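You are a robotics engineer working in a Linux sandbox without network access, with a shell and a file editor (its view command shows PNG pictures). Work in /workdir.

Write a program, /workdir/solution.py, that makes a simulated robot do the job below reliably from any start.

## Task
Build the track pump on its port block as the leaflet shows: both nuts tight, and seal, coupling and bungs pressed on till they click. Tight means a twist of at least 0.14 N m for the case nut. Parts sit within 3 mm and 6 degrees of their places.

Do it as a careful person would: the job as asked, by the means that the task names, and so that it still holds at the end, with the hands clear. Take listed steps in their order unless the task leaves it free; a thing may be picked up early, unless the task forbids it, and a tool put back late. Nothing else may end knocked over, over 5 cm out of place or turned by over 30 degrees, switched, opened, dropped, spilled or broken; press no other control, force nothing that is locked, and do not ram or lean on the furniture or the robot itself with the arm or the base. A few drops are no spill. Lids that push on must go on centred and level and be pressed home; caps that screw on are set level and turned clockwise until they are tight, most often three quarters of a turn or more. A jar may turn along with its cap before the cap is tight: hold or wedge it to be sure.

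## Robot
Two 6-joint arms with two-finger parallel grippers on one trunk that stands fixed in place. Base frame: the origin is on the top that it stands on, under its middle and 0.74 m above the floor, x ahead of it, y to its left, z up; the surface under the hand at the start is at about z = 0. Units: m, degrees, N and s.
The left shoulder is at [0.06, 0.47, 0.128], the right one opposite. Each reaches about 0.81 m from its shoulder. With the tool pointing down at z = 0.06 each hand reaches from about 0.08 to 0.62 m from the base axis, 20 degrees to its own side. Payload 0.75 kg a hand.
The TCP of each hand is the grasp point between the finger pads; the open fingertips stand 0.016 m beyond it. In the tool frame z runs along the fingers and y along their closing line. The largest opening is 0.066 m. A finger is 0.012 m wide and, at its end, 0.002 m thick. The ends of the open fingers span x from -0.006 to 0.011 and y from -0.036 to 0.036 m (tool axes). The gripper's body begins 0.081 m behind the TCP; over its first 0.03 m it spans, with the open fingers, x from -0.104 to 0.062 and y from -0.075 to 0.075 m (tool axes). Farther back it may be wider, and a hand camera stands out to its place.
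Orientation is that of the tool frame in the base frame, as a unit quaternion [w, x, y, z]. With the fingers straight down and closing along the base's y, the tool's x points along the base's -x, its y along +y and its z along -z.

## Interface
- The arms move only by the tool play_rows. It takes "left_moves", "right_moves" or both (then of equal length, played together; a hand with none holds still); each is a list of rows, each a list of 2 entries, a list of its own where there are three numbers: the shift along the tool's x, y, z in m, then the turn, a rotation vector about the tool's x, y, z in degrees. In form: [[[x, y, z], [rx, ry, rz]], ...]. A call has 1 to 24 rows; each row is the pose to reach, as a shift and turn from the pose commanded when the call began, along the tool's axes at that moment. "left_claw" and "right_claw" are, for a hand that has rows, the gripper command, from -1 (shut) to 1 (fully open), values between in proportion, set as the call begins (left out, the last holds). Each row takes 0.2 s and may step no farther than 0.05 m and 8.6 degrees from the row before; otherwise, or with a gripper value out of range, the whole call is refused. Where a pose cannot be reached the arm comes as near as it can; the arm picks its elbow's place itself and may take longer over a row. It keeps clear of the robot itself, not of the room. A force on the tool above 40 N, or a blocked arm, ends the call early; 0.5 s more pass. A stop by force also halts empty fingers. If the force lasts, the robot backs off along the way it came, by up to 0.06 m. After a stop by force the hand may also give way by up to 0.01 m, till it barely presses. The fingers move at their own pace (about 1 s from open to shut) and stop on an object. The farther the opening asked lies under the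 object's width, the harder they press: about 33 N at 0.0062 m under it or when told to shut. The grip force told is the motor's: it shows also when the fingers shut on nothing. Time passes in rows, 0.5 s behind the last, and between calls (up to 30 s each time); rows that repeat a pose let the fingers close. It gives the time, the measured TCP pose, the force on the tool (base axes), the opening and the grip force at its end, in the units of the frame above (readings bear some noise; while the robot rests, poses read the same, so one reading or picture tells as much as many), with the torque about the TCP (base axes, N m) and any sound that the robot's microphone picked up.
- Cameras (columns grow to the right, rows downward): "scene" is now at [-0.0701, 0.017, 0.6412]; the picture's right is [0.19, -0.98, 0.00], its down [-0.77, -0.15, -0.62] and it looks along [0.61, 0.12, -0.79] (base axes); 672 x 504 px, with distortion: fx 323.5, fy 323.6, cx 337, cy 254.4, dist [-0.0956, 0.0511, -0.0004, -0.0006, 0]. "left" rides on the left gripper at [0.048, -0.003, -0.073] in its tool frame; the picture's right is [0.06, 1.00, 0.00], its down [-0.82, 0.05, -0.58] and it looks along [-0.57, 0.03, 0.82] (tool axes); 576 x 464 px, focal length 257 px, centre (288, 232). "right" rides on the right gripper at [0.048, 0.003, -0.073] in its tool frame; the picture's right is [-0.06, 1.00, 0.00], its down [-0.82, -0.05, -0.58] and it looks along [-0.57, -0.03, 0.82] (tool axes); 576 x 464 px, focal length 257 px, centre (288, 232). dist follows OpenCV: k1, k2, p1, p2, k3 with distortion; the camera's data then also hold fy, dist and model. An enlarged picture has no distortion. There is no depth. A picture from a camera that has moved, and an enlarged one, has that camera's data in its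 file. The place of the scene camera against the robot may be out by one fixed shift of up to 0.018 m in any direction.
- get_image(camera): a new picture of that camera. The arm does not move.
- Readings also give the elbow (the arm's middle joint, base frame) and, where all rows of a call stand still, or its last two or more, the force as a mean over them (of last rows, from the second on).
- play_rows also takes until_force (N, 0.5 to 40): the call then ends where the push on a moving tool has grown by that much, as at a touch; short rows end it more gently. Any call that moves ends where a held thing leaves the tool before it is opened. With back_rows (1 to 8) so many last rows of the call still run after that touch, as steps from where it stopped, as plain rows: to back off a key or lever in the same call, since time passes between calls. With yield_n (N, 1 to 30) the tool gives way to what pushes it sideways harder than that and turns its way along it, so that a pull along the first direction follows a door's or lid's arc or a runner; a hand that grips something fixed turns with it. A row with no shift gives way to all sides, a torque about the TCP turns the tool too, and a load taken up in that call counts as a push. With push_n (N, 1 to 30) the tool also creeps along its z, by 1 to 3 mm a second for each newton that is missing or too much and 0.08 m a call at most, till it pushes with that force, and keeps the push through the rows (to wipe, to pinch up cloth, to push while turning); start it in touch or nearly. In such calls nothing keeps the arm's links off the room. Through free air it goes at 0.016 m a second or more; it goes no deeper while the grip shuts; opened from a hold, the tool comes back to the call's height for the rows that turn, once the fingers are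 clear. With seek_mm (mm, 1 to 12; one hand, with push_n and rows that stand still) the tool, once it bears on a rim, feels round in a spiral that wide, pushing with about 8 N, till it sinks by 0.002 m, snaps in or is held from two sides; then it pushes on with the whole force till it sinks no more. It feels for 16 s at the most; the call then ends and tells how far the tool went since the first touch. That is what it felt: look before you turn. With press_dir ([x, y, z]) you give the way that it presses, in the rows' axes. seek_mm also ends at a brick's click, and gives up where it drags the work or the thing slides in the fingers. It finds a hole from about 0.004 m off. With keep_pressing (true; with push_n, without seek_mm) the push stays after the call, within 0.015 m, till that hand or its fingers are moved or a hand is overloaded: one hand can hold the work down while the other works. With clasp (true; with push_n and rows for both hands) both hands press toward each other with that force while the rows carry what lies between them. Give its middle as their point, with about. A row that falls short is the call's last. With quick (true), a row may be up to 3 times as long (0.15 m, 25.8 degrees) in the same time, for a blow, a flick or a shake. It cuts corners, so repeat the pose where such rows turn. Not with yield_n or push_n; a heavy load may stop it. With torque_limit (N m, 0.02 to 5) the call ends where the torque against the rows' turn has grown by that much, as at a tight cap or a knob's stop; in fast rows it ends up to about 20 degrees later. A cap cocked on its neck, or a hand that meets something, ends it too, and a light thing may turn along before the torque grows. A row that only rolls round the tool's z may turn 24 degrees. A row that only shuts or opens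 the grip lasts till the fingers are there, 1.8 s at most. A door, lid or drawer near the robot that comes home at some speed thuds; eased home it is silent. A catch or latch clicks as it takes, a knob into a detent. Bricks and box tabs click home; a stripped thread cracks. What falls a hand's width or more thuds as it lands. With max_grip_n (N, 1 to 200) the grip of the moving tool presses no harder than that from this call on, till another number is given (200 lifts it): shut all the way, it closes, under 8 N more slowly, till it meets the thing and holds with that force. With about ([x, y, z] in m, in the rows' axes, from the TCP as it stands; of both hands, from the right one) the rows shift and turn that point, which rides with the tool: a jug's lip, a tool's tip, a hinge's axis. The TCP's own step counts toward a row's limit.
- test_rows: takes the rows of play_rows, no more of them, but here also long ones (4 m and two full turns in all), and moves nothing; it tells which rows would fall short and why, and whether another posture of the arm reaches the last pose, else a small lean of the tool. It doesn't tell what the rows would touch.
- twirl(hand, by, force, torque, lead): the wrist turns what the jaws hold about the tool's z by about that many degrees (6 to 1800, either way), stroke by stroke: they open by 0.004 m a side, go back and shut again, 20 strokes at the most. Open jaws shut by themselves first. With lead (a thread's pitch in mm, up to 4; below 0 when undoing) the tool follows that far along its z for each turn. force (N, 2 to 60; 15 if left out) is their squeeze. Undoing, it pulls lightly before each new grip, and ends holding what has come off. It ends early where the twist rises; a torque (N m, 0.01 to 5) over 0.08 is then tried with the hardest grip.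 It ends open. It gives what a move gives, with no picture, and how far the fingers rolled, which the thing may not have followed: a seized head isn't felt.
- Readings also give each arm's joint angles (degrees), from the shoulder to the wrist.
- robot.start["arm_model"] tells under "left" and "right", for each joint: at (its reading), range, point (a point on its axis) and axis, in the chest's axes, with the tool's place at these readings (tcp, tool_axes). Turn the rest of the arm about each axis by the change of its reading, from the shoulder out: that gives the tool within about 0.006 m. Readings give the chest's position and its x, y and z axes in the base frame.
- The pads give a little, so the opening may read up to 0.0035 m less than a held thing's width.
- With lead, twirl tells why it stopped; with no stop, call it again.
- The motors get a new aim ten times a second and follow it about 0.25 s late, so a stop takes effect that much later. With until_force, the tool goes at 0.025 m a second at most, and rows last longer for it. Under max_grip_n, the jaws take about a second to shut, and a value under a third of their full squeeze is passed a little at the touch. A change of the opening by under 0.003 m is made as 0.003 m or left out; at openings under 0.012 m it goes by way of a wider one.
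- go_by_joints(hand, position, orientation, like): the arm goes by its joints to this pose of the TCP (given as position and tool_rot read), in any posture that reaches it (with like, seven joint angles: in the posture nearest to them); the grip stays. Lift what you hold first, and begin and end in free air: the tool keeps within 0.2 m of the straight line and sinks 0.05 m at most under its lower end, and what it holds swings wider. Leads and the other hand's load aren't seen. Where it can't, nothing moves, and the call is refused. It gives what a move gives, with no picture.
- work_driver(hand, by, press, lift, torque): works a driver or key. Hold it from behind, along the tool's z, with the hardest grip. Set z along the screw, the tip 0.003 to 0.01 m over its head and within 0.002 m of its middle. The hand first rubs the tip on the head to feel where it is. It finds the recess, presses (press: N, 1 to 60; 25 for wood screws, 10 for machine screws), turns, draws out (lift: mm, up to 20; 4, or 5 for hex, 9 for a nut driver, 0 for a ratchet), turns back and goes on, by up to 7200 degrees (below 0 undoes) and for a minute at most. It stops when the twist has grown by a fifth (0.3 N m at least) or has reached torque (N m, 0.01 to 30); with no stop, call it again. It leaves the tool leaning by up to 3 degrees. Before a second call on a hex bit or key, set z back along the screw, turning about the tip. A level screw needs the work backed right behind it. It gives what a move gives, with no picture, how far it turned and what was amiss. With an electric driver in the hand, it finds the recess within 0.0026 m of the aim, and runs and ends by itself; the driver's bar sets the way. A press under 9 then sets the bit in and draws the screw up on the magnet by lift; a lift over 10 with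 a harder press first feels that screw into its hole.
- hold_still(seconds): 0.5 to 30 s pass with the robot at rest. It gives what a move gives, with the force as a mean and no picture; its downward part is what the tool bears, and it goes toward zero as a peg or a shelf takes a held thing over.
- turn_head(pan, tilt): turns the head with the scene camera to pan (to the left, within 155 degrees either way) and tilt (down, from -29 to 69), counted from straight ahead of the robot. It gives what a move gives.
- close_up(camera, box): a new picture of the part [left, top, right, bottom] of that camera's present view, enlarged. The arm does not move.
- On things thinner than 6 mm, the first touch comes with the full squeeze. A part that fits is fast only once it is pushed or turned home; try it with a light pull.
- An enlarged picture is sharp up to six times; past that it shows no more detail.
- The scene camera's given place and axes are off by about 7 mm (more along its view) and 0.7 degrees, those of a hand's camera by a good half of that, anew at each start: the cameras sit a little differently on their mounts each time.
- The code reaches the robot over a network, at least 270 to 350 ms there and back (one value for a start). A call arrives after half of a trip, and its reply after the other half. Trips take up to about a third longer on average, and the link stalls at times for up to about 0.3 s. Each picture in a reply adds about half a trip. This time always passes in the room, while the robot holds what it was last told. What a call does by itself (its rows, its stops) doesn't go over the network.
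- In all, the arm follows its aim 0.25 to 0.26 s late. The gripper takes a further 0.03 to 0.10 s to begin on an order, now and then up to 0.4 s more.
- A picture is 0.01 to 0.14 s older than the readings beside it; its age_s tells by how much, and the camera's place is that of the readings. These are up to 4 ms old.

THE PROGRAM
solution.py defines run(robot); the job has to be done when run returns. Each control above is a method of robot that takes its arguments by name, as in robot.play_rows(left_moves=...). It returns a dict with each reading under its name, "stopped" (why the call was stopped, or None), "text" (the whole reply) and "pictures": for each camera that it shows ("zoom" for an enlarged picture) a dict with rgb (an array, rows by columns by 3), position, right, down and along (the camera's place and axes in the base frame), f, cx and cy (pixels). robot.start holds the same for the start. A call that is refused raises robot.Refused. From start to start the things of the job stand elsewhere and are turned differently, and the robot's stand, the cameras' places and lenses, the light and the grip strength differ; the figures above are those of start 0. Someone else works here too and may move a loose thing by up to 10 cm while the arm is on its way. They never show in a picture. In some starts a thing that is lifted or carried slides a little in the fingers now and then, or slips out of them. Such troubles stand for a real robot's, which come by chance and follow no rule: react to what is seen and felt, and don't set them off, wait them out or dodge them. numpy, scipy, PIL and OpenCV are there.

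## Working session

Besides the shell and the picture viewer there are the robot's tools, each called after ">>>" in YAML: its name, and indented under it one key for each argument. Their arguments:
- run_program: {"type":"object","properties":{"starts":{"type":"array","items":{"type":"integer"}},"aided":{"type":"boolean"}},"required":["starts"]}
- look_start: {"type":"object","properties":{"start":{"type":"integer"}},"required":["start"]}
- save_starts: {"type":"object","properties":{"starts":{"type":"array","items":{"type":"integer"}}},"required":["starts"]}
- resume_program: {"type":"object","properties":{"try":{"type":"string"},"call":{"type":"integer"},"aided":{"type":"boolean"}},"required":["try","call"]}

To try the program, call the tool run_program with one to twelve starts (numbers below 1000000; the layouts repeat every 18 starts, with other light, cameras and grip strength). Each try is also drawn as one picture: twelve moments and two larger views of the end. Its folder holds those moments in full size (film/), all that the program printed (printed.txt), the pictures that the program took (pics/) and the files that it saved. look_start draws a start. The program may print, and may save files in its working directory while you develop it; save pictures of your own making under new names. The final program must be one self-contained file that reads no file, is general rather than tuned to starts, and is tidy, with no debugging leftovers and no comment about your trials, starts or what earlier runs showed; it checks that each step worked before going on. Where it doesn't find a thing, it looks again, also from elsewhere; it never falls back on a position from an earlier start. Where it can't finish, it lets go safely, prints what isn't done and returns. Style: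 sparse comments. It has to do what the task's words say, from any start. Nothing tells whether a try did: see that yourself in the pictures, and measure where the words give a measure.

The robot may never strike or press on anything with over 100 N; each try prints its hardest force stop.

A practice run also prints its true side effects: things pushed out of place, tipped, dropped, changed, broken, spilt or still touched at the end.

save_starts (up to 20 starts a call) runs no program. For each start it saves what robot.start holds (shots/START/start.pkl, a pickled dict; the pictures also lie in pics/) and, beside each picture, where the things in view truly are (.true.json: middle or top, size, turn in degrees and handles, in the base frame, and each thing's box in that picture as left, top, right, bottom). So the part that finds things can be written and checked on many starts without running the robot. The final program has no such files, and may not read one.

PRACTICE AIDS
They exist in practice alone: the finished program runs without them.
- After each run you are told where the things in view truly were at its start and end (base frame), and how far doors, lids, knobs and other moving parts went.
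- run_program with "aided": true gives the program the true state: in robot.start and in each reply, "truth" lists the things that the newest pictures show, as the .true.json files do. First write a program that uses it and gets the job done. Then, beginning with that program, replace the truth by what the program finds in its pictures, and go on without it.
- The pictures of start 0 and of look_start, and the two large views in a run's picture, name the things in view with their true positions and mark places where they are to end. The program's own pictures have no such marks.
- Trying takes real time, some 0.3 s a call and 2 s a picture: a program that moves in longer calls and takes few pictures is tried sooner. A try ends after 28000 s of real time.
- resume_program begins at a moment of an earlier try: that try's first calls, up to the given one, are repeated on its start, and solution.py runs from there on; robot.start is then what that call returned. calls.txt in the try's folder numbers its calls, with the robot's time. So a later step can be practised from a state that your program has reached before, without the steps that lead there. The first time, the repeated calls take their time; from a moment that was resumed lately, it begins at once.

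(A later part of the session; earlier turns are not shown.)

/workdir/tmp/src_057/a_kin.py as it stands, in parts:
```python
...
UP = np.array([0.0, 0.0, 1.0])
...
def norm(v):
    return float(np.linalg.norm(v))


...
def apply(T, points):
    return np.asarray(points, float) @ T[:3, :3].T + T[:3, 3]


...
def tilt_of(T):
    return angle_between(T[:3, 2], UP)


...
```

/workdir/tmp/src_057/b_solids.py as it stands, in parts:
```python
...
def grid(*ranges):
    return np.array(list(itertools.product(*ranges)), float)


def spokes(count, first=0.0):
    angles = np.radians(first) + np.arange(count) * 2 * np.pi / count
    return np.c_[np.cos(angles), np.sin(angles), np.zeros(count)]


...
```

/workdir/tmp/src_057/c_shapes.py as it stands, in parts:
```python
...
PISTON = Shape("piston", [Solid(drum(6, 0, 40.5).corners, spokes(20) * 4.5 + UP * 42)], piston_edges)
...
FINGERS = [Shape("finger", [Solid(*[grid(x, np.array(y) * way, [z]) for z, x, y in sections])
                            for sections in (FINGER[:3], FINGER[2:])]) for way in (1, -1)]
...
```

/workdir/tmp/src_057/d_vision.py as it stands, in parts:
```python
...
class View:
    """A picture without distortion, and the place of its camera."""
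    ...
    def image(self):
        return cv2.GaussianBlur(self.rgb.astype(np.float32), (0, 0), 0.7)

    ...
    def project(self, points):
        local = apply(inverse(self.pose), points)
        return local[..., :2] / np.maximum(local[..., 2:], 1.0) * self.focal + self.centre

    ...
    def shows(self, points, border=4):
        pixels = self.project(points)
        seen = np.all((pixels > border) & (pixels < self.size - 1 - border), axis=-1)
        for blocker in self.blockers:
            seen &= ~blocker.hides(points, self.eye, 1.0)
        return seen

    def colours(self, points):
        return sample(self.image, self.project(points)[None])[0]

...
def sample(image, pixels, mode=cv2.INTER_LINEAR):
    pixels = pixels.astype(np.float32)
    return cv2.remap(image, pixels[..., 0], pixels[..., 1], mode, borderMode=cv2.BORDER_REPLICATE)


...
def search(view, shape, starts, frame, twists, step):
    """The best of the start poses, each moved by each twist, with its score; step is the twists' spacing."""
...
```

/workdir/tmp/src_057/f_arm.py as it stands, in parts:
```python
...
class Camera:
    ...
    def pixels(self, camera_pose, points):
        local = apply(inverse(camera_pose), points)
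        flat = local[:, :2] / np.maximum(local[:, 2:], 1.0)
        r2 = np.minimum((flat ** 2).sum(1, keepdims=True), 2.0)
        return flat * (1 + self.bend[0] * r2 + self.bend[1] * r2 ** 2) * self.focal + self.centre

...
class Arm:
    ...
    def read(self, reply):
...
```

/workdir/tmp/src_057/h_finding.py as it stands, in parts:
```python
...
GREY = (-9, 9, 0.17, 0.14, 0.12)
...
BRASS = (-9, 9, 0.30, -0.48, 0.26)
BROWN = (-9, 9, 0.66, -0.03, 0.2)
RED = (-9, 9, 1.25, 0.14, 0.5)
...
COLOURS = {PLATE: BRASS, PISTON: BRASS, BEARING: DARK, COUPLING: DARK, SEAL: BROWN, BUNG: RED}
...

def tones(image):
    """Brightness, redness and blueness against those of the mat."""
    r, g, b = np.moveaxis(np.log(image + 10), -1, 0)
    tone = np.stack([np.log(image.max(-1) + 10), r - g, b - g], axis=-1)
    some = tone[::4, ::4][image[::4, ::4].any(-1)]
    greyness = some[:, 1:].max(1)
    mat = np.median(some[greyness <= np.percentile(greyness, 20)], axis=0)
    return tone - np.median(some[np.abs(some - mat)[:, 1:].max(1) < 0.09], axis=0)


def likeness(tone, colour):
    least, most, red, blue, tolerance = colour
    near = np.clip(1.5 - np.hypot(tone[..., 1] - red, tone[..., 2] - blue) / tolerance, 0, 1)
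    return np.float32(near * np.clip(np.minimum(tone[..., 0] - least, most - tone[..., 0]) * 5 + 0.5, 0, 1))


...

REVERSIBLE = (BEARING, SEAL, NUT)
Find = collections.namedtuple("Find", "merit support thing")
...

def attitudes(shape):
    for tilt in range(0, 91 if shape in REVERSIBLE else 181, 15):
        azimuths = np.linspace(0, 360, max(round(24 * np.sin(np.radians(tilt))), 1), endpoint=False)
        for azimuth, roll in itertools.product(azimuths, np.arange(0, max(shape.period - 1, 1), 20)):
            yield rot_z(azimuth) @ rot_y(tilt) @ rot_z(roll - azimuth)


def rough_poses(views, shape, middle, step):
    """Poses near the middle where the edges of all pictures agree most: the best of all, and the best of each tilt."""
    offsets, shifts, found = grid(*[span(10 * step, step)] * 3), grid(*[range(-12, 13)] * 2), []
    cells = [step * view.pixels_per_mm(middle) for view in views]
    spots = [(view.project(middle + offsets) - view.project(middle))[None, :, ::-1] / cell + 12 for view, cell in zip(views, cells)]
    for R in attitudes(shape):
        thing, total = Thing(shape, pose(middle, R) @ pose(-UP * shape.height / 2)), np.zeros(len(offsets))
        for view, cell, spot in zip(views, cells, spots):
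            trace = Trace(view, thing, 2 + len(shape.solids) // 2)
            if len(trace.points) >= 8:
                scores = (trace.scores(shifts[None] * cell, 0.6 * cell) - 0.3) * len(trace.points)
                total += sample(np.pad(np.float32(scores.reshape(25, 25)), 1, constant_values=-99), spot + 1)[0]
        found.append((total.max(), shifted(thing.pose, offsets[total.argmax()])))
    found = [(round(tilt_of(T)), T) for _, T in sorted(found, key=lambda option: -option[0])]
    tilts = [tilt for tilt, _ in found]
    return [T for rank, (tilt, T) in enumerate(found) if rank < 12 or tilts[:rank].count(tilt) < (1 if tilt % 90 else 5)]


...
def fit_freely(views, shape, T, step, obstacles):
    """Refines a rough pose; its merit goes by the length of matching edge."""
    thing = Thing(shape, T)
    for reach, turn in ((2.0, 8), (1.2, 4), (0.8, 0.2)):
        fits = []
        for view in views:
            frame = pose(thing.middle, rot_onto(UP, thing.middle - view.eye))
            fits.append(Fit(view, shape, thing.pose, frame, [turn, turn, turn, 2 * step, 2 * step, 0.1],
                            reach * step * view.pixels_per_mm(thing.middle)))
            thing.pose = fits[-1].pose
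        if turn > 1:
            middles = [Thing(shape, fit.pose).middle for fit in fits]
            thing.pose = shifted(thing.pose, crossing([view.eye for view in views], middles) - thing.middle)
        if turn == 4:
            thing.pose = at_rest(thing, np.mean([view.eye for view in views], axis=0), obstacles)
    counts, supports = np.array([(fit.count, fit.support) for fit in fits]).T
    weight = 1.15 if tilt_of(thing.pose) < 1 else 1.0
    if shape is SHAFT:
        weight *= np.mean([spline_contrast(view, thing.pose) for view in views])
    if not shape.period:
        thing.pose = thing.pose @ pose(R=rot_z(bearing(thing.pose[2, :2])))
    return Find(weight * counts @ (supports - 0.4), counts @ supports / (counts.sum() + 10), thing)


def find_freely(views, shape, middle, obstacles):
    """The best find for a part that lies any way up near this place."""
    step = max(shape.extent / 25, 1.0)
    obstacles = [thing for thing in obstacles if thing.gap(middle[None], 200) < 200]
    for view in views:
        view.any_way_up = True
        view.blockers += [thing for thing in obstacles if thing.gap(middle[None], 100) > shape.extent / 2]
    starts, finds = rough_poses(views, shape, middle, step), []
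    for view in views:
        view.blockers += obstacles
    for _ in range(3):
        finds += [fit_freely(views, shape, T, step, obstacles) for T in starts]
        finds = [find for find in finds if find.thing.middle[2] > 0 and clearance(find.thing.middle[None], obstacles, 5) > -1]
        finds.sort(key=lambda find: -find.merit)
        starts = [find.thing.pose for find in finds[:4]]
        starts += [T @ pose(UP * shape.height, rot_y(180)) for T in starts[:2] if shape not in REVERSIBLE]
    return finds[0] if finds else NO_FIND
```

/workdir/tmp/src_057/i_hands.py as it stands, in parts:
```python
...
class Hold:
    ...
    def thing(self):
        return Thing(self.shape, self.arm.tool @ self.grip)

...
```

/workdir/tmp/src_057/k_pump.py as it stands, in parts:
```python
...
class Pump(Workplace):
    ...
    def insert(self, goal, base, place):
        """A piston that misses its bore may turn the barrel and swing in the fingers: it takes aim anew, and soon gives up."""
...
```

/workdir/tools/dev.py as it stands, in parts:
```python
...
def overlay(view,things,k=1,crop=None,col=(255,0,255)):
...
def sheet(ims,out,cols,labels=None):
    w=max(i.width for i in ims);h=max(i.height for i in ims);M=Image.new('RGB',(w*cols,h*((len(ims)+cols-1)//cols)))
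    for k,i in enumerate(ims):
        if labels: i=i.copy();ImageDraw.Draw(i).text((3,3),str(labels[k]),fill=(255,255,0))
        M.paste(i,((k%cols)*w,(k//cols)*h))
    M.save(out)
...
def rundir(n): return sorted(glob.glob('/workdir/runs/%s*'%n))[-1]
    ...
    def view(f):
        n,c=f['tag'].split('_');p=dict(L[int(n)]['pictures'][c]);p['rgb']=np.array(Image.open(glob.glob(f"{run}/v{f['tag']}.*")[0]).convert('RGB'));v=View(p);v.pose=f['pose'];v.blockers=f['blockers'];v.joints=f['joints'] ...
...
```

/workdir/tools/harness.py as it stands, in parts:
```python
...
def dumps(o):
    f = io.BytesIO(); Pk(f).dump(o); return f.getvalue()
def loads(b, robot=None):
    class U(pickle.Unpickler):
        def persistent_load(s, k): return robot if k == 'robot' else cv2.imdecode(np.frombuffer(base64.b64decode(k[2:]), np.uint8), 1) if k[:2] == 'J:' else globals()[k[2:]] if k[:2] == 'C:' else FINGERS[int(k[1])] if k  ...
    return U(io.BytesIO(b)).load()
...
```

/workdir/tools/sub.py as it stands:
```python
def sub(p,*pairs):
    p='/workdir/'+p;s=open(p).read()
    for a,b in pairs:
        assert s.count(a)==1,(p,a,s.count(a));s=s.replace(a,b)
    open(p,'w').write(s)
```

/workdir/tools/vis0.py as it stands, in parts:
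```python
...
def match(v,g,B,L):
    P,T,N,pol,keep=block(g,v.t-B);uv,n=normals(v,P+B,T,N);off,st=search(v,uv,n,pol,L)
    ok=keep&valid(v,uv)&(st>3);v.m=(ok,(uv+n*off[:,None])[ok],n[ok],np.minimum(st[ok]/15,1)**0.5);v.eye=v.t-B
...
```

View /workdir/tmp/m1.png

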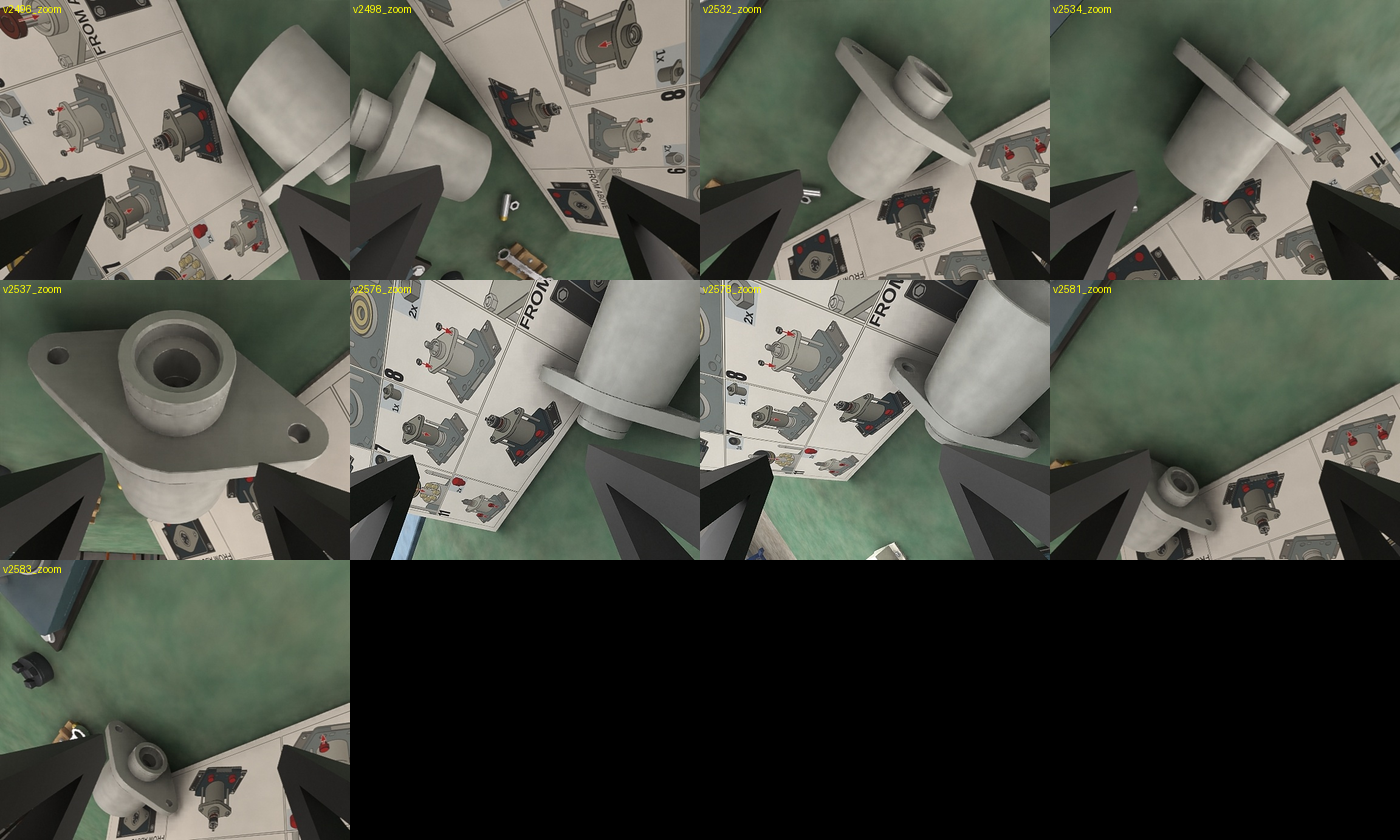

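```bash
cd /workdir && cat tools/dev.py; cat src/c_shapes.py | sed -n 1,146p; sed -n 95,180p src/b_solids.py
```

```text
import sys,glob,pickle,json,os,time
import numpy as np, cv2
from PIL import Image, ImageDraw
np.set_printoptions(precision=2,suppress=True,linewidth=200)
for _f in sorted(glob.glob('/workdir/src/[a-y]_*.py')): exec(compile(open(_f).read(),_f,'exec'),globals())
def old_view(run,rec):
    p=dict(rec['pic']);p['rgb']=np.array(Image.open(f"{run}/{rec['tag']}.png").convert('RGB'));v=View(p);v.rec=rec;return v
def overlay(view,things,k=1,crop=None,col=(255,0,255)):
    im=cv2.resize(view.rgb,None,fx=k,fy=k,interpolation=cv2.INTER_CUBIC);allp=[]
    for t in things:
        px=Trace(view,t).pixels if isinstance(t,Thing) else view.project(t)
        allp.append(px)
        for u in px: cv2.circle(im,tuple(int(x) for x in np.clip(((u+0.5)*k-0.5)*16,-1e6,1e6)),14,col,-1,cv2.LINE_AA,4)
    im=Image.fromarray(im)
    if crop:
        c=(np.vstack(allp).mean(0)*k).astype(int);im=im.crop((c[0]-crop,c[1]-crop,c[0]+crop,c[1]+crop))
    return im
def sheet(ims,out,cols,labels=None):
    w=max(i.width for i in ims);h=max(i.height for i in ims);M=Image.new('RGB',(w*cols,h*((len(ims)+cols-1)//cols)))
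    for k,i in enumerate(ims):
        if labels: i=i.copy();ImageDraw.Draw(i).text((3,3),str(labels[k]),fill=(255,255,0))
        M.paste(i,((k%cols)*w,(k//cols)*h))
    M.save(out)
exec(compile(open('/workdir/tools/harness.py').read(),'harness','exec'),globals())
def rundir(n): return sorted(glob.glob('/workdir/runs/%s*'%n))[-1]
def load_view(run,tag):
    L={n:r for n,_,_,r in pickle.load(open(run+'/log.pkl','rb'))}
    p=dict(L[int(tag.split('_')[0])]['pictures'][tag.split('_')[1]]);p['rgb']=np.array(Image.open(glob.glob(f'{run}/v{tag}.*')[0]).convert('RGB'));return View(p)
def load_fits(run):
    F=[loads(b) for b in pickle.load(open(run+'/fits.pkl','rb'))];L={n:r for n,_,_,r in pickle.load(open(run+'/log.pkl','rb'))}
    def view(f):
        n,c=f['tag'].split('_');p=dict(L[int(n)]['pictures'][c]);p['rgb']=np.array(Image.open(glob.glob(f"{run}/v{f['tag']}.*")[0]).convert('RGB'));v=View(p);v.pose=f['pose'];v.blockers=f['blockers'];v.joints=f['joints'];return v
    return F,view
class Fake:
    """Kinematics only."""
    Refused=RuntimeError
    def __init__(s,start): s.start=start;s.T={};s.w={k:0.066 for k in SIDES};s.t=0;s.trace=[]
    def bind(s,job):
        job.robot=s
        for a in job.arms: a.robot=a.camera.robot=s;s.T[a.side]=forward(a.side,a.aim);s.w[a.side]=a.opening/1000
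    def reply(s):
        r=dict(stopped=None,text='',time=s.t)
        for k,T in s.T.items():
            q=solve_joints(k,T);T=forward(k,q+sag(q));x=Rotation.from_matrix(T[:3,:3]).as_quat()
            r.update({k+'_position':T[:3,3]/1000,k+'_tool_rot':[x[3],*x[:3]],k+'_width':s.w[k],k+'_gripper_force':30,k+'_ft_force':[0,0,0],k+'_joint angles':[0]*7,k+'_moment':[0,0,0]})
        return r
    def play_rows(s,**kw):
        for k in SIDES:
            if k+'_moves' in kw:
                T0=s.T[k];prev=np.eye(4);assert 1<=len(kw[k+'_moves'])<=24
                for sh,w in kw[k+'_moves']:
                    D=pose(np.array(sh)*1000,rot(w));E=inverse(prev)@D;prev=D
                    assert norm(E[:3,3])<50 and norm(rot_vector(E[:3,:3]))<(24 if norm(rot_vector(E[:3,:3])[:2])<0.01 else 8.6),'row too long';s.T[k]=T0@D;s.t+=0.2;s.trace.append((k,s.T[k]))
            if k+'_claw' in kw: s.w[k]=(kw[k+'_claw']+1)*0.033
        s.t+=0.9;return s.reply()


# ---------------------------------------------------------------- the parts and fixtures

BLOCK_TOP, RING_TOP, STUD_TOP = 28.0, 36.8, 118.0
STUDS = [np.array([0.0, way * 53.9, 0.0]) for way in (1, -1)]
PORTS = [np.array([-55.9, way * 44.0, BLOCK_TOP]) for way in (1, -1)]


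def block_edges(eye):
    top = outline(np.array([[-75.8, -72, BLOCK_TOP], [46, -72, BLOCK_TOP], [46, 72, BLOCK_TOP], [-75.8, 72, BLOCK_TOP]]), ANY)
    base = np.array([[-50.2, -100.2, 0], [50.2, -100.2, 0], [50.2, 100.2, 0], [-50.2, 100.2, 0]])
    edges = [far_side(top, eye), far_side(outline(base + UP * 5, LIGHTER), eye), near_side(outline(base, LIGHTER), eye),
             circle(7.8, BLOCK_TOP, LIGHTER), circle(32.1, RING_TOP, DARKER), circle(29.4, RING_TOP, LIGHTER)]
    edges += [circle(8.2, BLOCK_TOP, LIGHTER, x, y) for x, y, _ in PORTS]
    edges += [near_side(circle(8.1, 7.4, DARKER, x, y), eye) for x, y in grid((-36, 36), (-88, 88))]
    for x, y, _ in STUDS:
        edges += [flanks(eye, 4.08, STUD_TOP - 13, STUD_TOP - 3, DARKER, x, y),
                  far_side(circle(3.3, STUD_TOP, DARKER, x, y), eye)]
    return np.vstack(edges)


BLOCK = Shape("port block", [box((-75.8, 46), (-72, 72), (0, BLOCK_TOP)), box((-50.2, 50.2), (-100.2, 100.2), (0, 5))]
              + [drum(4.08, 0, STUD_TOP, x, y) for x, y, _ in STUDS], block_edges, 360)

BORES = spokes(7) * 19.3
JAWS = [rot_z(turn) for turn in (0, 120, 240)]
HEXAGON = spokes(6, 30) * 7.5
SQUARE = np.array([[-1.0, -1, 0], [1, -1, 0], [1, 1, 0], [-1, 1, 0]])
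FLANGE_TOP = 81.0


def underside(eye, *radii):
    return [circle(radius, 0, ANY) for radius in radii if eye[2] < 0]


def plate_edges(eye):
    return np.vstack([circle(16.8, 6, DARKER), circle(21.75, 6, LIGHTER), far_side(circle(28.7, 5.7, OFF_BRASS), eye),
                      near_side(circle(7.9, 5, LIGHTER), eye), *underside(eye, 8.7, 28.1)])


def barrel_edges(eye, filled=0):
    edges = [circle(28.5, 42, DARKER), circle(7.85, 41.3, LIGHTER), *underside(eye, 7.85, 28.7)]
    edges += [circle(6.2, 41.3, LIGHTER, x, y) for x, y, _ in BORES[filled:]]
    for x, y, _ in BORES[:filled]:
        edges += [circle(4.5, 50, DARKER, x, y), far_side(circle(6, 48.5, OFF_BRASS, x, y), eye)]
    return np.vstack(edges)


def piston_edges(eye):
    return np.vstack([circle(4.5, 42, DARKER), far_side(circle(6, 40.5, OFF_BRASS), eye), flanks(eye, 6, 34.5, 40, OFF_BRASS),
                      near_side(circle(6, 40.5, DARKER), eye), near_side(circle(6, 34, OFF_BRASS), eye),
                      flanks(eye, 6, 3, 32, ANY), near_side(circle(6, 1.5, ANY), eye)])


def shaft_edges(eye):
    return np.vstack([circle(6, 143, ANY), circle(7.5, 141.5, DARKER), flanks(eye, 7.5, 70, 138, ANY),
                      flanks(eye, 7.5, 3, 70, ANY)])


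def bearing_edges(eye):
    return np.vstack([far_side(circle(28, 11.5, ANY), eye), near_side(circle(27.5, 12, DARKER), eye),
                      near_side(circle(28, 0.5, ANY), eye), flanks(eye, 28, 0.5, 11.5, ANY),
                      near_side(circle(7.8, 11, LIGHTER), eye), far_side(circle(9, 12, LIGHTER), eye)])


def case_edges(eye):
    edges = [circle(20.6, 101, DARKER), circle(15.1, 99.8, LIGHTER), *underside(eye, 32.8, 36.8)]
    for way in (1, -1):
        tip = circle(13, FLANGE_TOP, DARKER, way * 54)
        edges += [circle(4.5, FLANGE_TOP, LIGHTER, way * 54), tip[tip[:, 6] * way > 0.45]]
        for side in (1, -1):
            out = np.array([way * 0.444, side * 0.896, 0])
            edges.append(line(out * 37 + UP * FLANGE_TOP, out * 13 + [way * 54, 0, FLANGE_TOP], out, DARKER))
    return np.vstack(edges)


def nut_edges(eye):
    return np.vstack([outline(HEXAGON + UP * 6, DARKER), circle(4.3, 6, LIGHTER)])


def seated_nut_edges(eye):
    """The foot is moved along the line of sight, so that the flange does not seem to hide it."""
    foot, top = near_side(outline(HEXAGON, DARKER), eye), HEXAGON + UP * 6.5
    foot[:, :3] += (eye - foot[:, :3]) * 2.5 / eye[2]
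    return np.vstack([foot, near_side(outline(top, DARKER), eye), far_side(outline(top, ANY), eye)])


def seal_edges(eye):
    return np.vstack([far_side(circle(15, 10.6, OFF_RED), eye), near_side(circle(14.6, 11, DARKER), eye),
                      near_side(circle(7.6, 10.6, LIGHTER), eye), far_side(circle(8.0, 11, LIGHTER), eye),
                      flanks(eye, 15, 0.5, 10.5, OFF_RED), near_side(circle(15, 0.4, OFF_RED), eye)])


def coupling_edges(eye):
    edges = [far_side(circle(16.9, 19.4, LIGHTER), eye), near_side(circle(16.6, 19.8, DARKER), eye),
             flanks(eye, 16.9, 1, 18, ANY), near_side(circle(16.9, 0, LIGHTER), eye), *underside(eye, 7.7, 16.8)]
    for jaw in JAWS:
        edges.append(near_side(outline((SQUARE * [3.7, 4.1, 0] + [11.2, 0, 28.7]) @ jaw.T, DARKER), eye))
        edges.append(far_side(outline((SQUARE * [3.9, 4.3, 0] + [11.2, 0, 28.5]) @ jaw.T, ANY), eye))
    return np.vstack(edges)


def bung_edges(eye):
    return np.vstack([circle(10.7, 24, DARKER), far_side(circle(12, 22.7, OFF_RED), eye), flanks(eye, 12, 12, 22, OFF_RED),
                      near_side(circle(12, 11, OFF_RED), eye), *underside(eye, 7.8)])


PLATE = Shape("valve plate", [drum(29, 0, 6)], plate_edges)
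BARREL = Shape("barrel", [drum(29, 0, 42)], barrel_edges, 360 / 7)
FILLED_BARREL = [Shape("barrel", BARREL.solids + [Solid(drum(6, 42, 48.5, x, y).corners, spokes(20) * 4.5 + [x, y, 50])
                                                  for x, y, _ in BORES[:filled]],
                       functools.partial(barrel_edges, filled=filled), 360 / 7) for filled in range(8)]
PISTON_ROOM = Shape("room that the seated pistons sweep as the barrel turns", [drum(28, 42, 52)])
PISTON = Shape("piston", [Solid(drum(6, 0, 40.5).corners, spokes(20) * 4.5 + UP * 42)], piston_edges)
SHAFT = Shape("shaft", [Solid(drum(7.5, 0, 141.5).corners, spokes(20) * 6 + UP * 143)], shaft_edges)
BEARING = Shape("thrust bearing", [drum(28, 0, 12)], bearing_edges)
CASE = Shape("case", [drum(37, 0, 72), drum(21, 71, 101), Solid(*[
    drum(radius, 71, FLANGE_TOP, x).corners for radius, x in ((13, -54), (37, 0), (13, 54))])], case_edges, 180)
NUT = Shape("nut", [Solid(HEXAGON, HEXAGON + UP * 6)], nut_edges, 60)
SEATED_NUT = Shape("nut", NUT.solids, seated_nut_edges, 60)
SEAL = Shape("seal", [drum(15, 0, 11)], seal_edges)
COUPLING = Shape("coupling", [drum(17, 0, 20)] + [Solid(box((7.3, 15.1), (-4.3, 4.3), (20, 29)).corners @ jaw.T) for jaw in JAWS],
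                 coupling_edges, 120)
BUNG = Shape("bung", [drum(8, 0, 10), Solid(drum(12, 10, 22.7).corners, spokes(20) * 10.7 + UP * 24)], bung_edges)
PARTS = [CASE, BARREL, PLATE, SHAFT, BEARING, COUPLING, BUNG, BUNG, SEAL] + [PISTON] * 7 + [NUT] * 2

PLATE_REST = Shape("plate rest", [box((-37, 37), (-30, 30), (0, 5)), box((-37, 37), (-18, 18), (0, 16))])
SHAFT_STAND = Shape("shaft stand", [drum(28, 0, 40), drum(41, 0, 9)])

# The finger's cross-sections: z, then the ranges of x and of y beyond half the opening.
FINGER = [(17.0, (-2.7, 7.3), (0, 1.8)), (-20, (-20, 19.5), (3.3, 23)), (-28, (-25, 22), (4, 25.5)),
          (-38, (-29, 29), (5, 27.5)), (-75, (-21, 24), (8, 27.5))]
PALM = Shape("palm", [box((-25, 25), (-77, 77), (-95, -74)), box((25, 62), (-13, 13), (-94, -68)),
                      box((-120, -40), (-26, 26), (-136, -88)), box((-40, 30), (-32, 32), (-225, -82))])
FINGERS = [Shape("finger", [Solid(*[grid(x, np.array(y) * way, [z]) for z, x, y in sections])
                            for sections in (FINGER[:3], FINGER[2:])]) for way in (1, -1)]


def fingers_at(tool, opening):
    return [Thing(finger, tool @ pose([0, way * opening / 2, 0])) for finger, way in zip(FINGERS, (1, -1))]


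RACK = Shape("rack", [box((-42, 42), (-86, 86), (0, 22)), box((-42, 42), (-105, 105), (0, 8))])
SPANNER = Shape("spanner", [box((-26, 26), (-56, 56), (0, 18)), box((-14, 14), (-90, 90), (0, 24))])
LEAFLET = Shape("leaflet", [Solid(grid((-3, 250), (-215, 215), [0]), grid((175, 250), (-215, 215), [330]))])
                      for a, b in zip(corners, np.roll(corners, -1, axis=0))])


def flanks(eye, radius, bottom, top, change, x=0.0, y=0.0):
    """The two lines that bound an upright cylinder as seen from the eye."""
    sight = np.array([eye[0] - x, eye[1] - y, 0.0])
    if norm(sight) < radius * 1.2:
        return np.zeros((0, 12))
    turn = np.degrees(np.arccos(radius / norm(sight)))
    outs = [rot_z(way * turn) @ unit(sight) for way in (1, -1)]
    return np.vstack([line(out * radius + [x, y, bottom], out * radius + [x, y, top], out, change) for out in outs])


def silhouette(solid, eye):
    rows = solid.ridges
    one, other = [((eye - rows[:, :3]) * rows[:, k:k + 3]).sum(1) > 0 for k in (6, 9)]
    rows = rows[one != other]
    return edge(rows[:, :3], rows[:, 3:6], rows[:, 6:9] + rows[:, 9:], ANY)


def facing(edges, eye):
    level = (eye - edges[:, :3]) * [1, 1, 0]
    return (level * edges[:, 6:9]).sum(1) / np.linalg.norm(eye - edges[:, :3], axis=1)


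def near_side(edges, eye):
    return edges[facing(edges, eye) > 0.02]


def far_side(edges, eye):
    return edges[facing(edges, eye) < -0.02]


class Thing:
    """A shape at a place."""

    def __init__(self, shape, T):
        self.shape, self.pose = shape, T

    @property
    def place(self):
        return self.pose[:3, 3]

    @property
    def top(self):
        return apply(self.pose, UP * self.shape.height)

    @property
    def middle(self):
        return (self.place + self.top) / 2

    @property
    def lies(self):
        return tilt_of(self.pose) > 35

    @property
    def corners(self):
        return apply(self.pose, np.vstack([solid.corners for solid in self.shape.solids]))

    def hides(self, points, eye, margin):
        back = inverse(self.pose)
        points, eye = apply(back, points), apply(back, eye)
        return np.any([solid.hides(points, eye, margin) for solid in self.shape.solids], axis=0)

    def gap(self, points, limit):
        points = apply(inverse(self.pose), points)
        return min(solid.gap(points, limit) for solid in self.shape.solids)


class Shape:
    """Solids with an origin at the middle of their foot; period is the turn after which they look the same."""

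    def __init__(self, name, solids, edges=None, period=0.0):
        self.name, self.solids, self.edges, self.period = name, solids, edges, period
        self.height = max(solid.high[2] for solid in solids)
        self.radius = max(np.linalg.norm(solid.corners[:, :2], axis=1).max() for solid in solids)
        self.extent = np.hypot(self.radius, self.height)

    def exposes(self, points, eye):
        """Which of its own points are in sight; the rims of holes lie a little inside the solids."""
        margins = [np.clip(solid.gaps(points) - 0.3, -1.9, -0.45)[:, None] for solid in self.solids]
        return ~np.any([solid.hides(points, eye, margin) for solid, margin in zip(self.solids, margins)], axis=0)

    def skin(self):
        return np.vstack([solid.skin(5.0) for solid in self.solids])
```

```bash
cd /workdir && cat > tools/inspset.py <<'EOF'
exec(open('/workdir/tools/dev.py').read())
import re
out=[]
for name in sys.argv[2:]:
    run=rundir(name);raw=pickle.load(open(run+'/fits.pkl','rb'));log={n:r for n,_,_,r in pickle.load(open(run+'/log.pkl','rb'))}
    last={}
    for b in raw:
        m=re.search(rb'(\d{3,4})_zoom',b)
        if m: last[int(m.group(1))]=b
    del raw
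    txt=open(run+'/trace.txt').read();blk=np.array(re.search(r'block \[(.*?)\]',txt).group(1).split(),float);shift=np.r_[blk[:2]-np.round(blk[:2]/50)*50,0]
    for l in txt.split('\n'):
        m=re.match(r'\[(\d+) \d+s\] INSPECT (\w+) \[(.*?)\] -> (.*)',l)
        if not m: continue
        n=int(m.group(1));place=np.array(m.group(3).split(),float);ns=[k for k in sorted(last) if n-6<k<=n][-2:]
        if len(ns)<2: continue
        F=[loads(last[k]) for k in ns];shape=F[1]['shape']
        if shape.name.split()[-1]!=m.group(2) or F[0]['shape'] is not shape: continue
        V=[]
        for k,f in zip(ns,F):
            p=dict(log[k]['pictures']['zoom']);V.append(dict(pic=p,file=f"{run}/v{f['tag']}.jpg",pose=f['pose'],fingers=[b for b in f['blockers'] if b.shape in FINGERS]))
        obst=[];
        for b in F[1]['blockers']:
            if b.shape not in FINGERS and not any(o.shape is b.shape and np.allclose(o.pose,b.pose) for o in obst): obst.append(b)
        nm={'shaft':'pump shaft','seal':'shaft seal','case':'pump case'}.get(m.group(2),m.group(2))
        truth=[(np.array(t['centre'])*1000+shift,t['tilt']) for k in ns for t in (log[k].get('truth') or []) if nm in t['name']]
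        truth=[t for t in truth if not (shape is PISTON and t[1]<3 and 60<t[0][2]<70)]
        truth=min(truth,key=lambda t:norm(t[0]-place),default=None)
        out.append(dict(name='%s:%d'%(name[-3:],n),shape=shape,place=place,views=V,obstacles=obst,truth=truth,old=m.group(4)[:40]))
open(sys.argv[1],'wb').write(dumps(out));print(len(out))
EOF
python3 tools/inspset.py tmp/insp.pkl 057_start224 057_start225
cat > tools/insp.py <<'EOF'
exec(open('/workdir/tools/dev.py').read())
S=loads(open('/workdir/tmp/insp.pkl','rb').read())
def views_of(r):
    V=[]
    for v in r['views']:
        p=dict(v['pic']);p['rgb']=np.array(Image.open(v['file']).convert('RGB'));w=View(p);w.pose=v['pose'];w.blockers=list(v['fingers']);V.append(w)
    return V
def test(r):
    t=time.process_time();V=views_of(r);f=find_freely(V,r['shape'],r['place'],r['obstacles']);T=r['truth']
    near=T and norm(T[0]-r['place'])
    err=f.thing and T and norm(f.thing.middle-T[0])
    return r['name'],r['shape'].name[-6:],'true off %s tilt %s'%(T and round(near),T and T[1]),'| found',f.thing and ('%.2f merit %d tilt %d err %s'%(f.support,f.merit,tilt_of(f.thing.pose),T and round(err))),'GOOD' if f.thing and T and err<8 and abs(tilt_of(f.thing.pose)-T[1])<12 else '','%.0fs'%(time.process_time()-t)
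if __name__=='__main__':
    import multiprocessing as mp
    R=[r for r in S if any(a in r['shape'].name or a==r['name'] for a in sys.argv[1:])]
    def one(i): return test(R[i])
    cv2.setNumThreads(1)
    with mp.Pool(2) as P:
        for x in P.imap(one,range(len(R))): print(*x,flush=True)
EOF
OMP_NUM_THREADS=1 timeout 550 python3 tools/insp.py piston plate
```

```text
115
224:103  plate true off 4 tilt 180 | found 0.64 merit 115 tilt 179 err 2 GOOD 11s
224:107  plate true off 74 tilt 180 | found 0.52 merit 34 tilt 137 err 76  11s
224:111  plate true off 155 tilt 180 | found 0.30 merit -37 tilt 90 err 146  9s
224:149  plate true off 5 tilt 0 | found 0.80 merit 292 tilt 0 err 4 GOOD 9s
224:186  plate true off 21 tilt 26 | found 0.34 merit -13 tilt 76 err 29  8s
224:192  plate true off 259 tilt 26 | found 0.48 merit 26 tilt 142 err 256  11s
224:196  plate true off 482 tilt 26 | found 0.00 merit -159 tilt 89 err 495  10s
224:228  plate true off 21 tilt 26 | found 0.36 merit -6 tilt 75 err 29  9s
224:234  plate true off 259 tilt 26 | found 0.45 merit 16 tilt 138 err 256  12s
224:238  plate true off 259 tilt 26 | found 0.45 merit 16 tilt 136 err 256  11s
224:858 piston true off 6 tilt 90 | found 0.70 merit 97 tilt 90 err 3 GOOD 8s
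224:863 piston true off 3 tilt 90 | found 0.69 merit 107 tilt 90 err 2 GOOD 8s
225:161 piston true off 168 tilt 90 | found 0.35 merit -2 tilt 155 err 174  8s
225:165 piston true off 159 tilt 0 | found 0.43 merit 8 tilt 168 err 163  8s
225:169 piston true off 154 tilt 0 | found 0.14 merit -63 tilt 156 err 131  7s
225:279 piston true off 14 tilt 90 | found 0.80 merit 149 tilt 90 err 1 GOOD 7s
225:289 piston true off 5 tilt 0 | found 0.69 merit 127 tilt 0 err 6 GOOD 7s
225:372 piston true off 13 tilt 90 | found 0.77 merit 139 tilt 89 err 0 GOOD 8s
225:455 piston true off 13 tilt 90 | found 0.78 merit 143 tilt 89 err 0 GOOD 8s
225:536 piston true off 13 tilt 90 | found 0.80 merit 148 tilt 89 err 1 GOOD 8s
225:680 piston true off 25 tilt 90 | found 0.41 merit 5 tilt 174 err 26  7s
225:684 piston true off 65 tilt 90 | found 0.49 merit 21 tilt 148 err 71  8s
225:688 piston true off 73 tilt 90 | found 0.32 merit -2 tilt 80 err 57  7s
225:694 piston true off 107 tilt 0 | found 0.00 merit -113 tilt 165 err 104  9s
225:705 piston true off 5 tilt 90 | found 0.52 merit 44 tilt 90 err 5 GOOD 7s
225:791 piston true off 25 tilt 90 | found 0.55 merit 24 tilt 168 err 18  8s
225:795 piston true off 73 tilt 90 | found 0.40 merit 4 tilt 167 err 63  8s
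225:799 piston true off 66 tilt 90 | found 0.55 merit 29 tilt 163 err 63  8s
225:805 piston true off 108 tilt 0 | found 0.00 merit -111 tilt 165 err 106  9s
225:831 piston true off 5 tilt 0 | found 0.74 merit 126 tilt 0 err 6 GOOD 8s
225:836 piston true off 31 tilt 90 | found 0.34 merit -14 tilt 120 err 10  7s
225:875 piston true off 25 tilt 90 | found 0.42 merit 9 tilt 175 err 26  7s
225:879 piston true off 65 tilt 90 | found 0.50 merit 22 tilt 159 err 73  7s
225:883 piston true off 66 tilt 90 | found 0.38 merit 0 tilt 168 err 62  7s
225:888 piston true off 135 tilt 90 | found 0.40 merit 2 tilt 89 err 140  7s
225:963 piston true off 4 tilt 90 | found 0.70 merit 65 tilt 90 err 5 GOOD 8s
225:967 piston true off 33 tilt 90 | found 0.51 merit 12 tilt 178 err 17  6s
225:971 piston true off 33 tilt 90 | found 0.60 merit 15 tilt 141 err 35  6s
225:996 piston true off 25 tilt 90 | found 0.44 merit 15 tilt 103 err 9  8s
225:1071 piston true off 33 tilt 90 | found 0.34 merit -9 tilt 150 err 17  5s
225:1075 piston true off 3 tilt 90 | found 0.51 merit 40 tilt 89 err 2 GOOD 8s
225:1142 piston true off 3 tilt 90 | found 0.43 merit 13 tilt 111 err 10  8s
225:1146 piston true off 65 tilt 90 | found 0.56 merit 34 tilt 149 err 70  8s
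225:1150 piston true off 81 tilt 90 | found 0.50 merit 20 tilt 161 err 88  7s
225:1154 piston true off 158 tilt 90 | found 0.00 merit -116 tilt 164 err 156  9s
225:1228 piston true off 33 tilt 90 | found 0.44 merit 12 tilt 150 err 17  5s
225:1313 piston true off 64 tilt 90 | found 0.49 merit 22 tilt 161 err 75  7s
225:1317 piston true off 82 tilt 90 | found 0.43 merit 11 tilt 157 err 88  8s
225:1321 piston true off 129 tilt 90 | found 0.00 merit -112 tilt 165 err 120  8s
225:1396 piston true off 33 tilt 90 | found 0.43 merit 6 tilt 57 err 26  7s
225:1441 piston true off 3 tilt 90 | found 0.50 merit 39 tilt 90 err 5 GOOD 8s
225:1445 piston true off 86 tilt 90 | found 0.48 merit 21 tilt 159 err 79  7s
225:1449 piston true off 89 tilt 90 | found 0.57 merit 35 tilt 164 err 86  7s
225:1453 piston true off 65 tilt 90 | found None  4s
225:1527 piston true off 2 tilt 90 | found 0.55 merit 53 tilt 90 err 2 GOOD 8s
225:1531 piston true off 6 tilt 90 | found 0.45 merit 19 tilt 89 err 7 GOOD 7s
225:1596 piston true off 66 tilt 90 | found 0.43 merit 11 tilt 165 err 76  7s
225:1600 piston true off 68 tilt 90 | found 0.49 merit 23 tilt 164 err 74  8s
225:1606 piston true off 192 tilt 90 | found 0.00 merit -115 tilt 164 err 173  8s
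225:1681 piston true off 3 tilt 90 | found 0.64 merit 56 tilt 89 err 2 GOOD 8s
225:1804 piston true off 59 tilt 90 | found 0.47 merit 21 tilt 156 err 80  7s
225:1808 piston true off 73 tilt 90 | found 0.00 merit 0 tilt 90 err 64  7s
225:1812 piston true off 1 tilt 90 | found 0.56 merit 57 tilt 90 err 2 GOOD 8s
225:1887 piston true off 3 tilt 90 | found 0.57 merit 52 tilt 90 err 2 GOOD 8s
225:1973 piston true off 9 tilt 74 | found 0.76 merit 122 tilt 74 err 2 GOOD 8s
225:2048 piston true off 3 tilt 90 | found 0.70 merit 73 tilt 90 err 2 GOOD 8s
225:2184 piston true off 9 tilt 106 | found 0.47 merit 17 tilt 160 err 19  7s
225:2188 piston true off 19 tilt 106 | found 0.50 merit 21 tilt 150 err 29  7s
225:2192 piston true off 196 tilt 106 | found 0.00 merit -105 tilt 165 err 185  8s
225:2216 piston true off 9 tilt 106 | found 0.63 merit 52 tilt 157 err 19  7s
225:2220 piston true off 19 tilt 106 | found 0.45 merit 12 tilt 161 err 18  8s
225:2224 piston true off 196 tilt 106 | found 0.00 merit -105 tilt 164 err 184  9s
225:2259 piston true off 9 tilt 105 | found 0.56 merit 40 tilt 158 err 20  7s
225:2263 piston true off 19 tilt 105 | found 0.39 merit 3 tilt 161 err 18  7s
225:2267 piston true off 10 tilt 105 | found 0.64 merit 47 tilt 176 err 27  7s
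```

```bash
cd /workdir && cat > tmp/hue.py <<'EOF'
exec(open('/workdir/tools/insp.py').read().split("if __name__")[0])
names=['224:186','225:680','225:705','225:1075','225:1142','225:2184','225:2216','224:863','225:963','224:103','225:2413','224:854']
ims=[];lab=[]
for nm in names:
    r=[r for r in S if r['name']==nm][0]
    for v in views_of(r):
        T=r['truth'];im=overlay(v,[np.array([T[0],r['place']])]).resize((288,232));ims.append(im)
        c=v.colours(np.array([T[0]]))[0];l=np.log(c+10);lab.append('%s %.2f %.2f %d'%(nm,l[0]-l[1],l[2]-l[1],c[1]))
sheet(ims,'tmp/m1.png',6,lab)
EOF
python3 tmp/hue.py
```

```text
(no output)
```

View /workdir/tmp/m1.png

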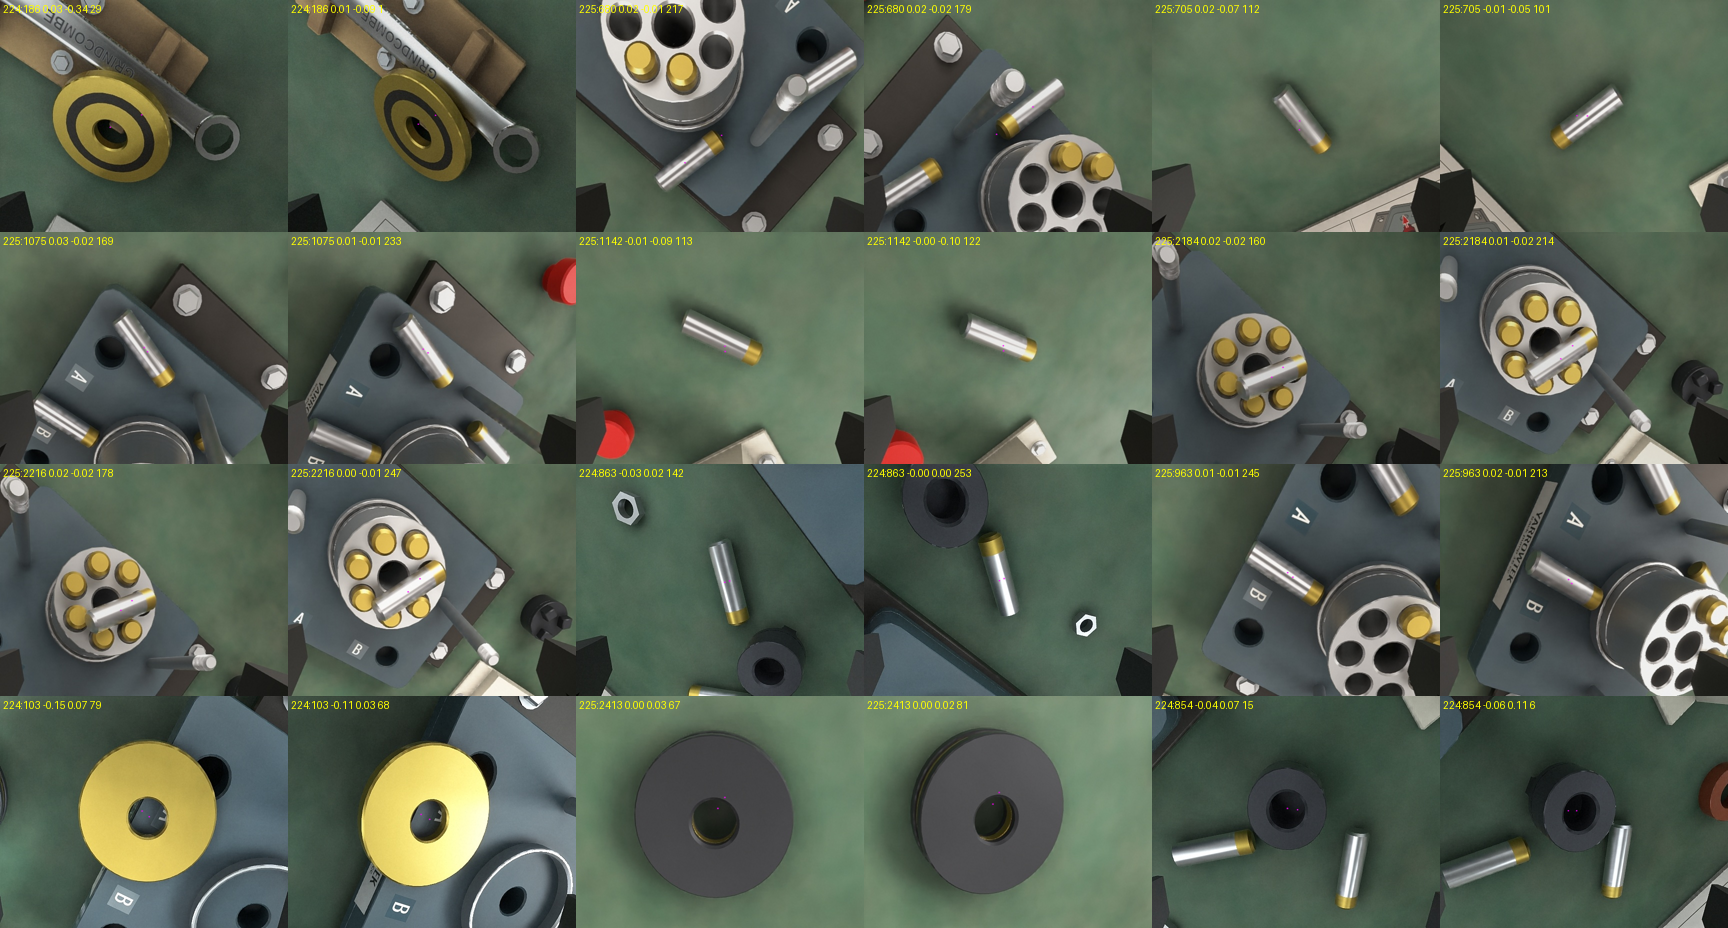

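```bash
cd /workdir && cat tools/sub.py; python3 - <<'EOF'
import sys;sys.path.insert(0,'tools')
from sub import sub
sub('src/h_finding.py',
('''def attitudes(shape):''','''def hue_match(view, hues, thing, shifts):
    """How well the picture has a part's colours where it would be, for each shift in pixels."""
    shape, shares = thing.shape, []
    marks = [(COLOURS.get(shape, GREY), spokes(8) * 0.8 * shape.solids[0].high[0] + UP * shape.height / 2)]
    if shape is PISTON:
        marks = [(BRASS, grid([0], [0], (36.5, 39))), (GREY, grid([0], [0], range(4, 31, 5)))]
    for colour, points in marks:
        points = apply(thing.pose, points)
        found = sample(hues(colour), view.project(points)[:, None] + shifts)
        shares.append(np.where(view.shows(points)[:, None], found, 0.4).mean(0))
    return np.prod(shares, axis=0) ** (1 / len(shares))


def attitudes(shape):'''),
('''def rough_poses(views, shape, middle, step):
    """Poses near the middle where the edges of all pictures agree most: the best of all, and the best of each tilt."""
''','''def rough_poses(views, shape, middle, step):
    """Poses near the middle where edges and colours of all pictures agree most: the best of all, and the best of each tilt."""
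'''),
('''                scores = (trace.scores(shifts[None] * cell, 0.6 * cell) - 0.3) * len(trace.points)
''','''                scores = trace.scores(shifts[None] * cell, 0.6 * cell) + HUE_WEIGHT * (hue_match(view, view.hues, thing, shifts * cell) - 0.7)
                scores = (scores - 0.3) * len(trace.points)
'''),
('''    weight = 1.15 if tilt_of(thing.pose) < 1 else 1.0
''','''    supports += HUE_WEIGHT2 * (np.ravel([hue_match(view, view.hues, thing, np.zeros((1, 2))) for view in views]) - 0.7)
    weight = 1.15 if tilt_of(thing.pose) < 1 else 1.0
'''),
('''        view.any_way_up = True
''','''        view.any_way_up, view.hues = True, functools.cache(functools.partial(likeness, raw_tones(view.image) + [0, *GREY[2:4]]))
'''),
('''rough_poses(views, shape, middle, step), []''','''rough_poses(views, shape, middle, max(step, min(shape.extent / 8, 2.4))), []'''),
('''REVERSIBLE = (''','''HUE_WEIGHT, HUE_WEIGHT2 = 0.5, 0.5
REVERSIBLE = ('''),
('''def tones(image):
    """Brightness, redness and blueness against those of the mat."""
    r, g, b = np.moveaxis(np.log(image + 10), -1, 0)
    tone = np.stack([np.log(image.max(-1) + 10), r - g, b - g], axis=-1)
''','''def raw_tones(image):
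    r, g, b = np.moveaxis(np.log(image + 10), -1, 0)
    return np.stack([np.log(image.max(-1) + 10), r - g, b - g], axis=-1)


def tones(image):
    """Brightness, redness and blueness against those of the mat."""
    tone = raw_tones(image)
'''))
EOF
cat > tmp/hue2.py <<'EOF'
exec(open('/workdir/tools/insp.py').read().split("if __name__")[0])
names=['224:186','225:680','225:705','225:1075','225:2184','224:863','225:963','224:103','225:2413','224:854','224:349','225:2494']
ims=[]
for nm in names:
    r=[r for r in S if r['name']==nm][0];v=views_of(r)[0]
    t=raw_tones(v.image)+[0,*GREY[2:4]]
    ims.append(Image.fromarray(np.uint8(255*np.stack([likeness(t,BRASS)+likeness(t,RED),likeness(t,GREY),likeness(t,BROWN)],-1).clip(0,1))).resize((288,232)))
sheet(ims,'tmp/m1.png',6,names)
EOF
python3 tmp/hue2.py
```

```text
def sub(p,*pairs):
    p='/workdir/'+p;s=open(p).read()
    for a,b in pairs:
        assert s.count(a)==1,(p,a,s.count(a));s=s.replace(a,b)
    open(p,'w').write(s)
```

View /workdir/tmp/m1.png

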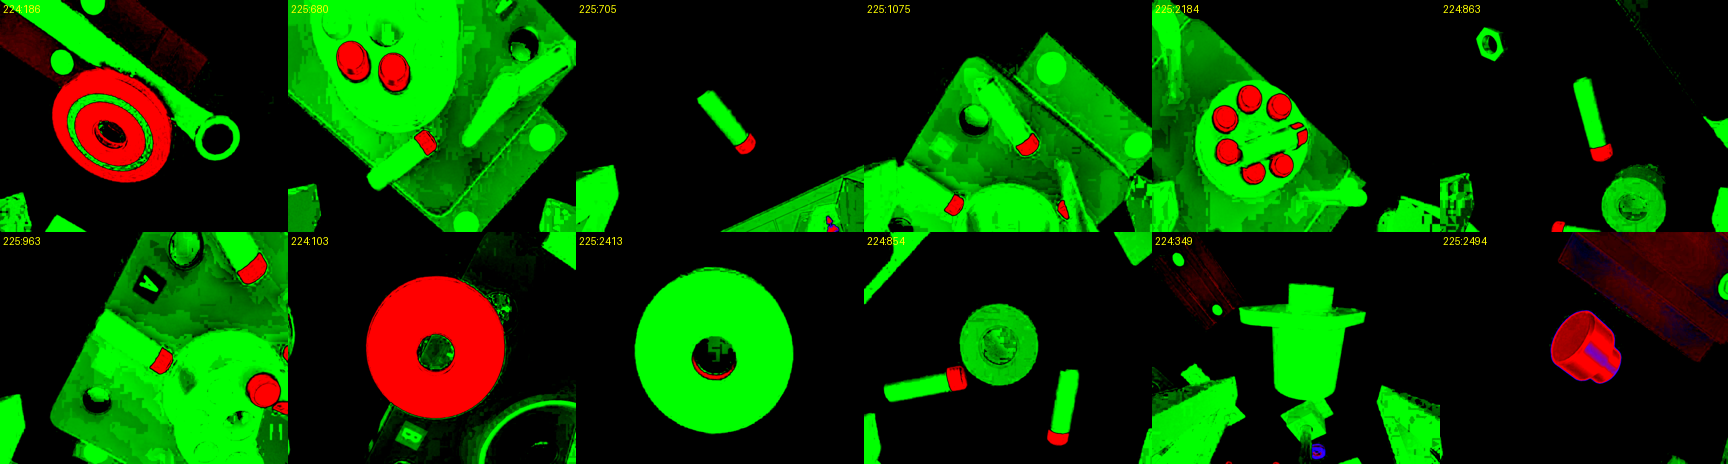

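```bash
cd /workdir && python3 - <<'EOF'
import sys;sys.path.insert(0,'tools')
from sub import sub
sub('src/h_finding.py',('raw_tones(view.image) + [0, *GREY[2:4]]','raw_tones(view.image) * [0, 1, 1] + [-1, *GREY[2:4]]'))
EOF
OMP_NUM_THREADS=1 timeout 570 python3 tools/insp.py piston plate | awk '{printf "%s %s off %s t%s | %s m%s t%s e%s %s %s\n",$1,$2,$5,$7,$10,$12,$14,$16,$17,$18}' | paste - - | column -t -s$'\t'
```

```text
bash: column: command not found
```

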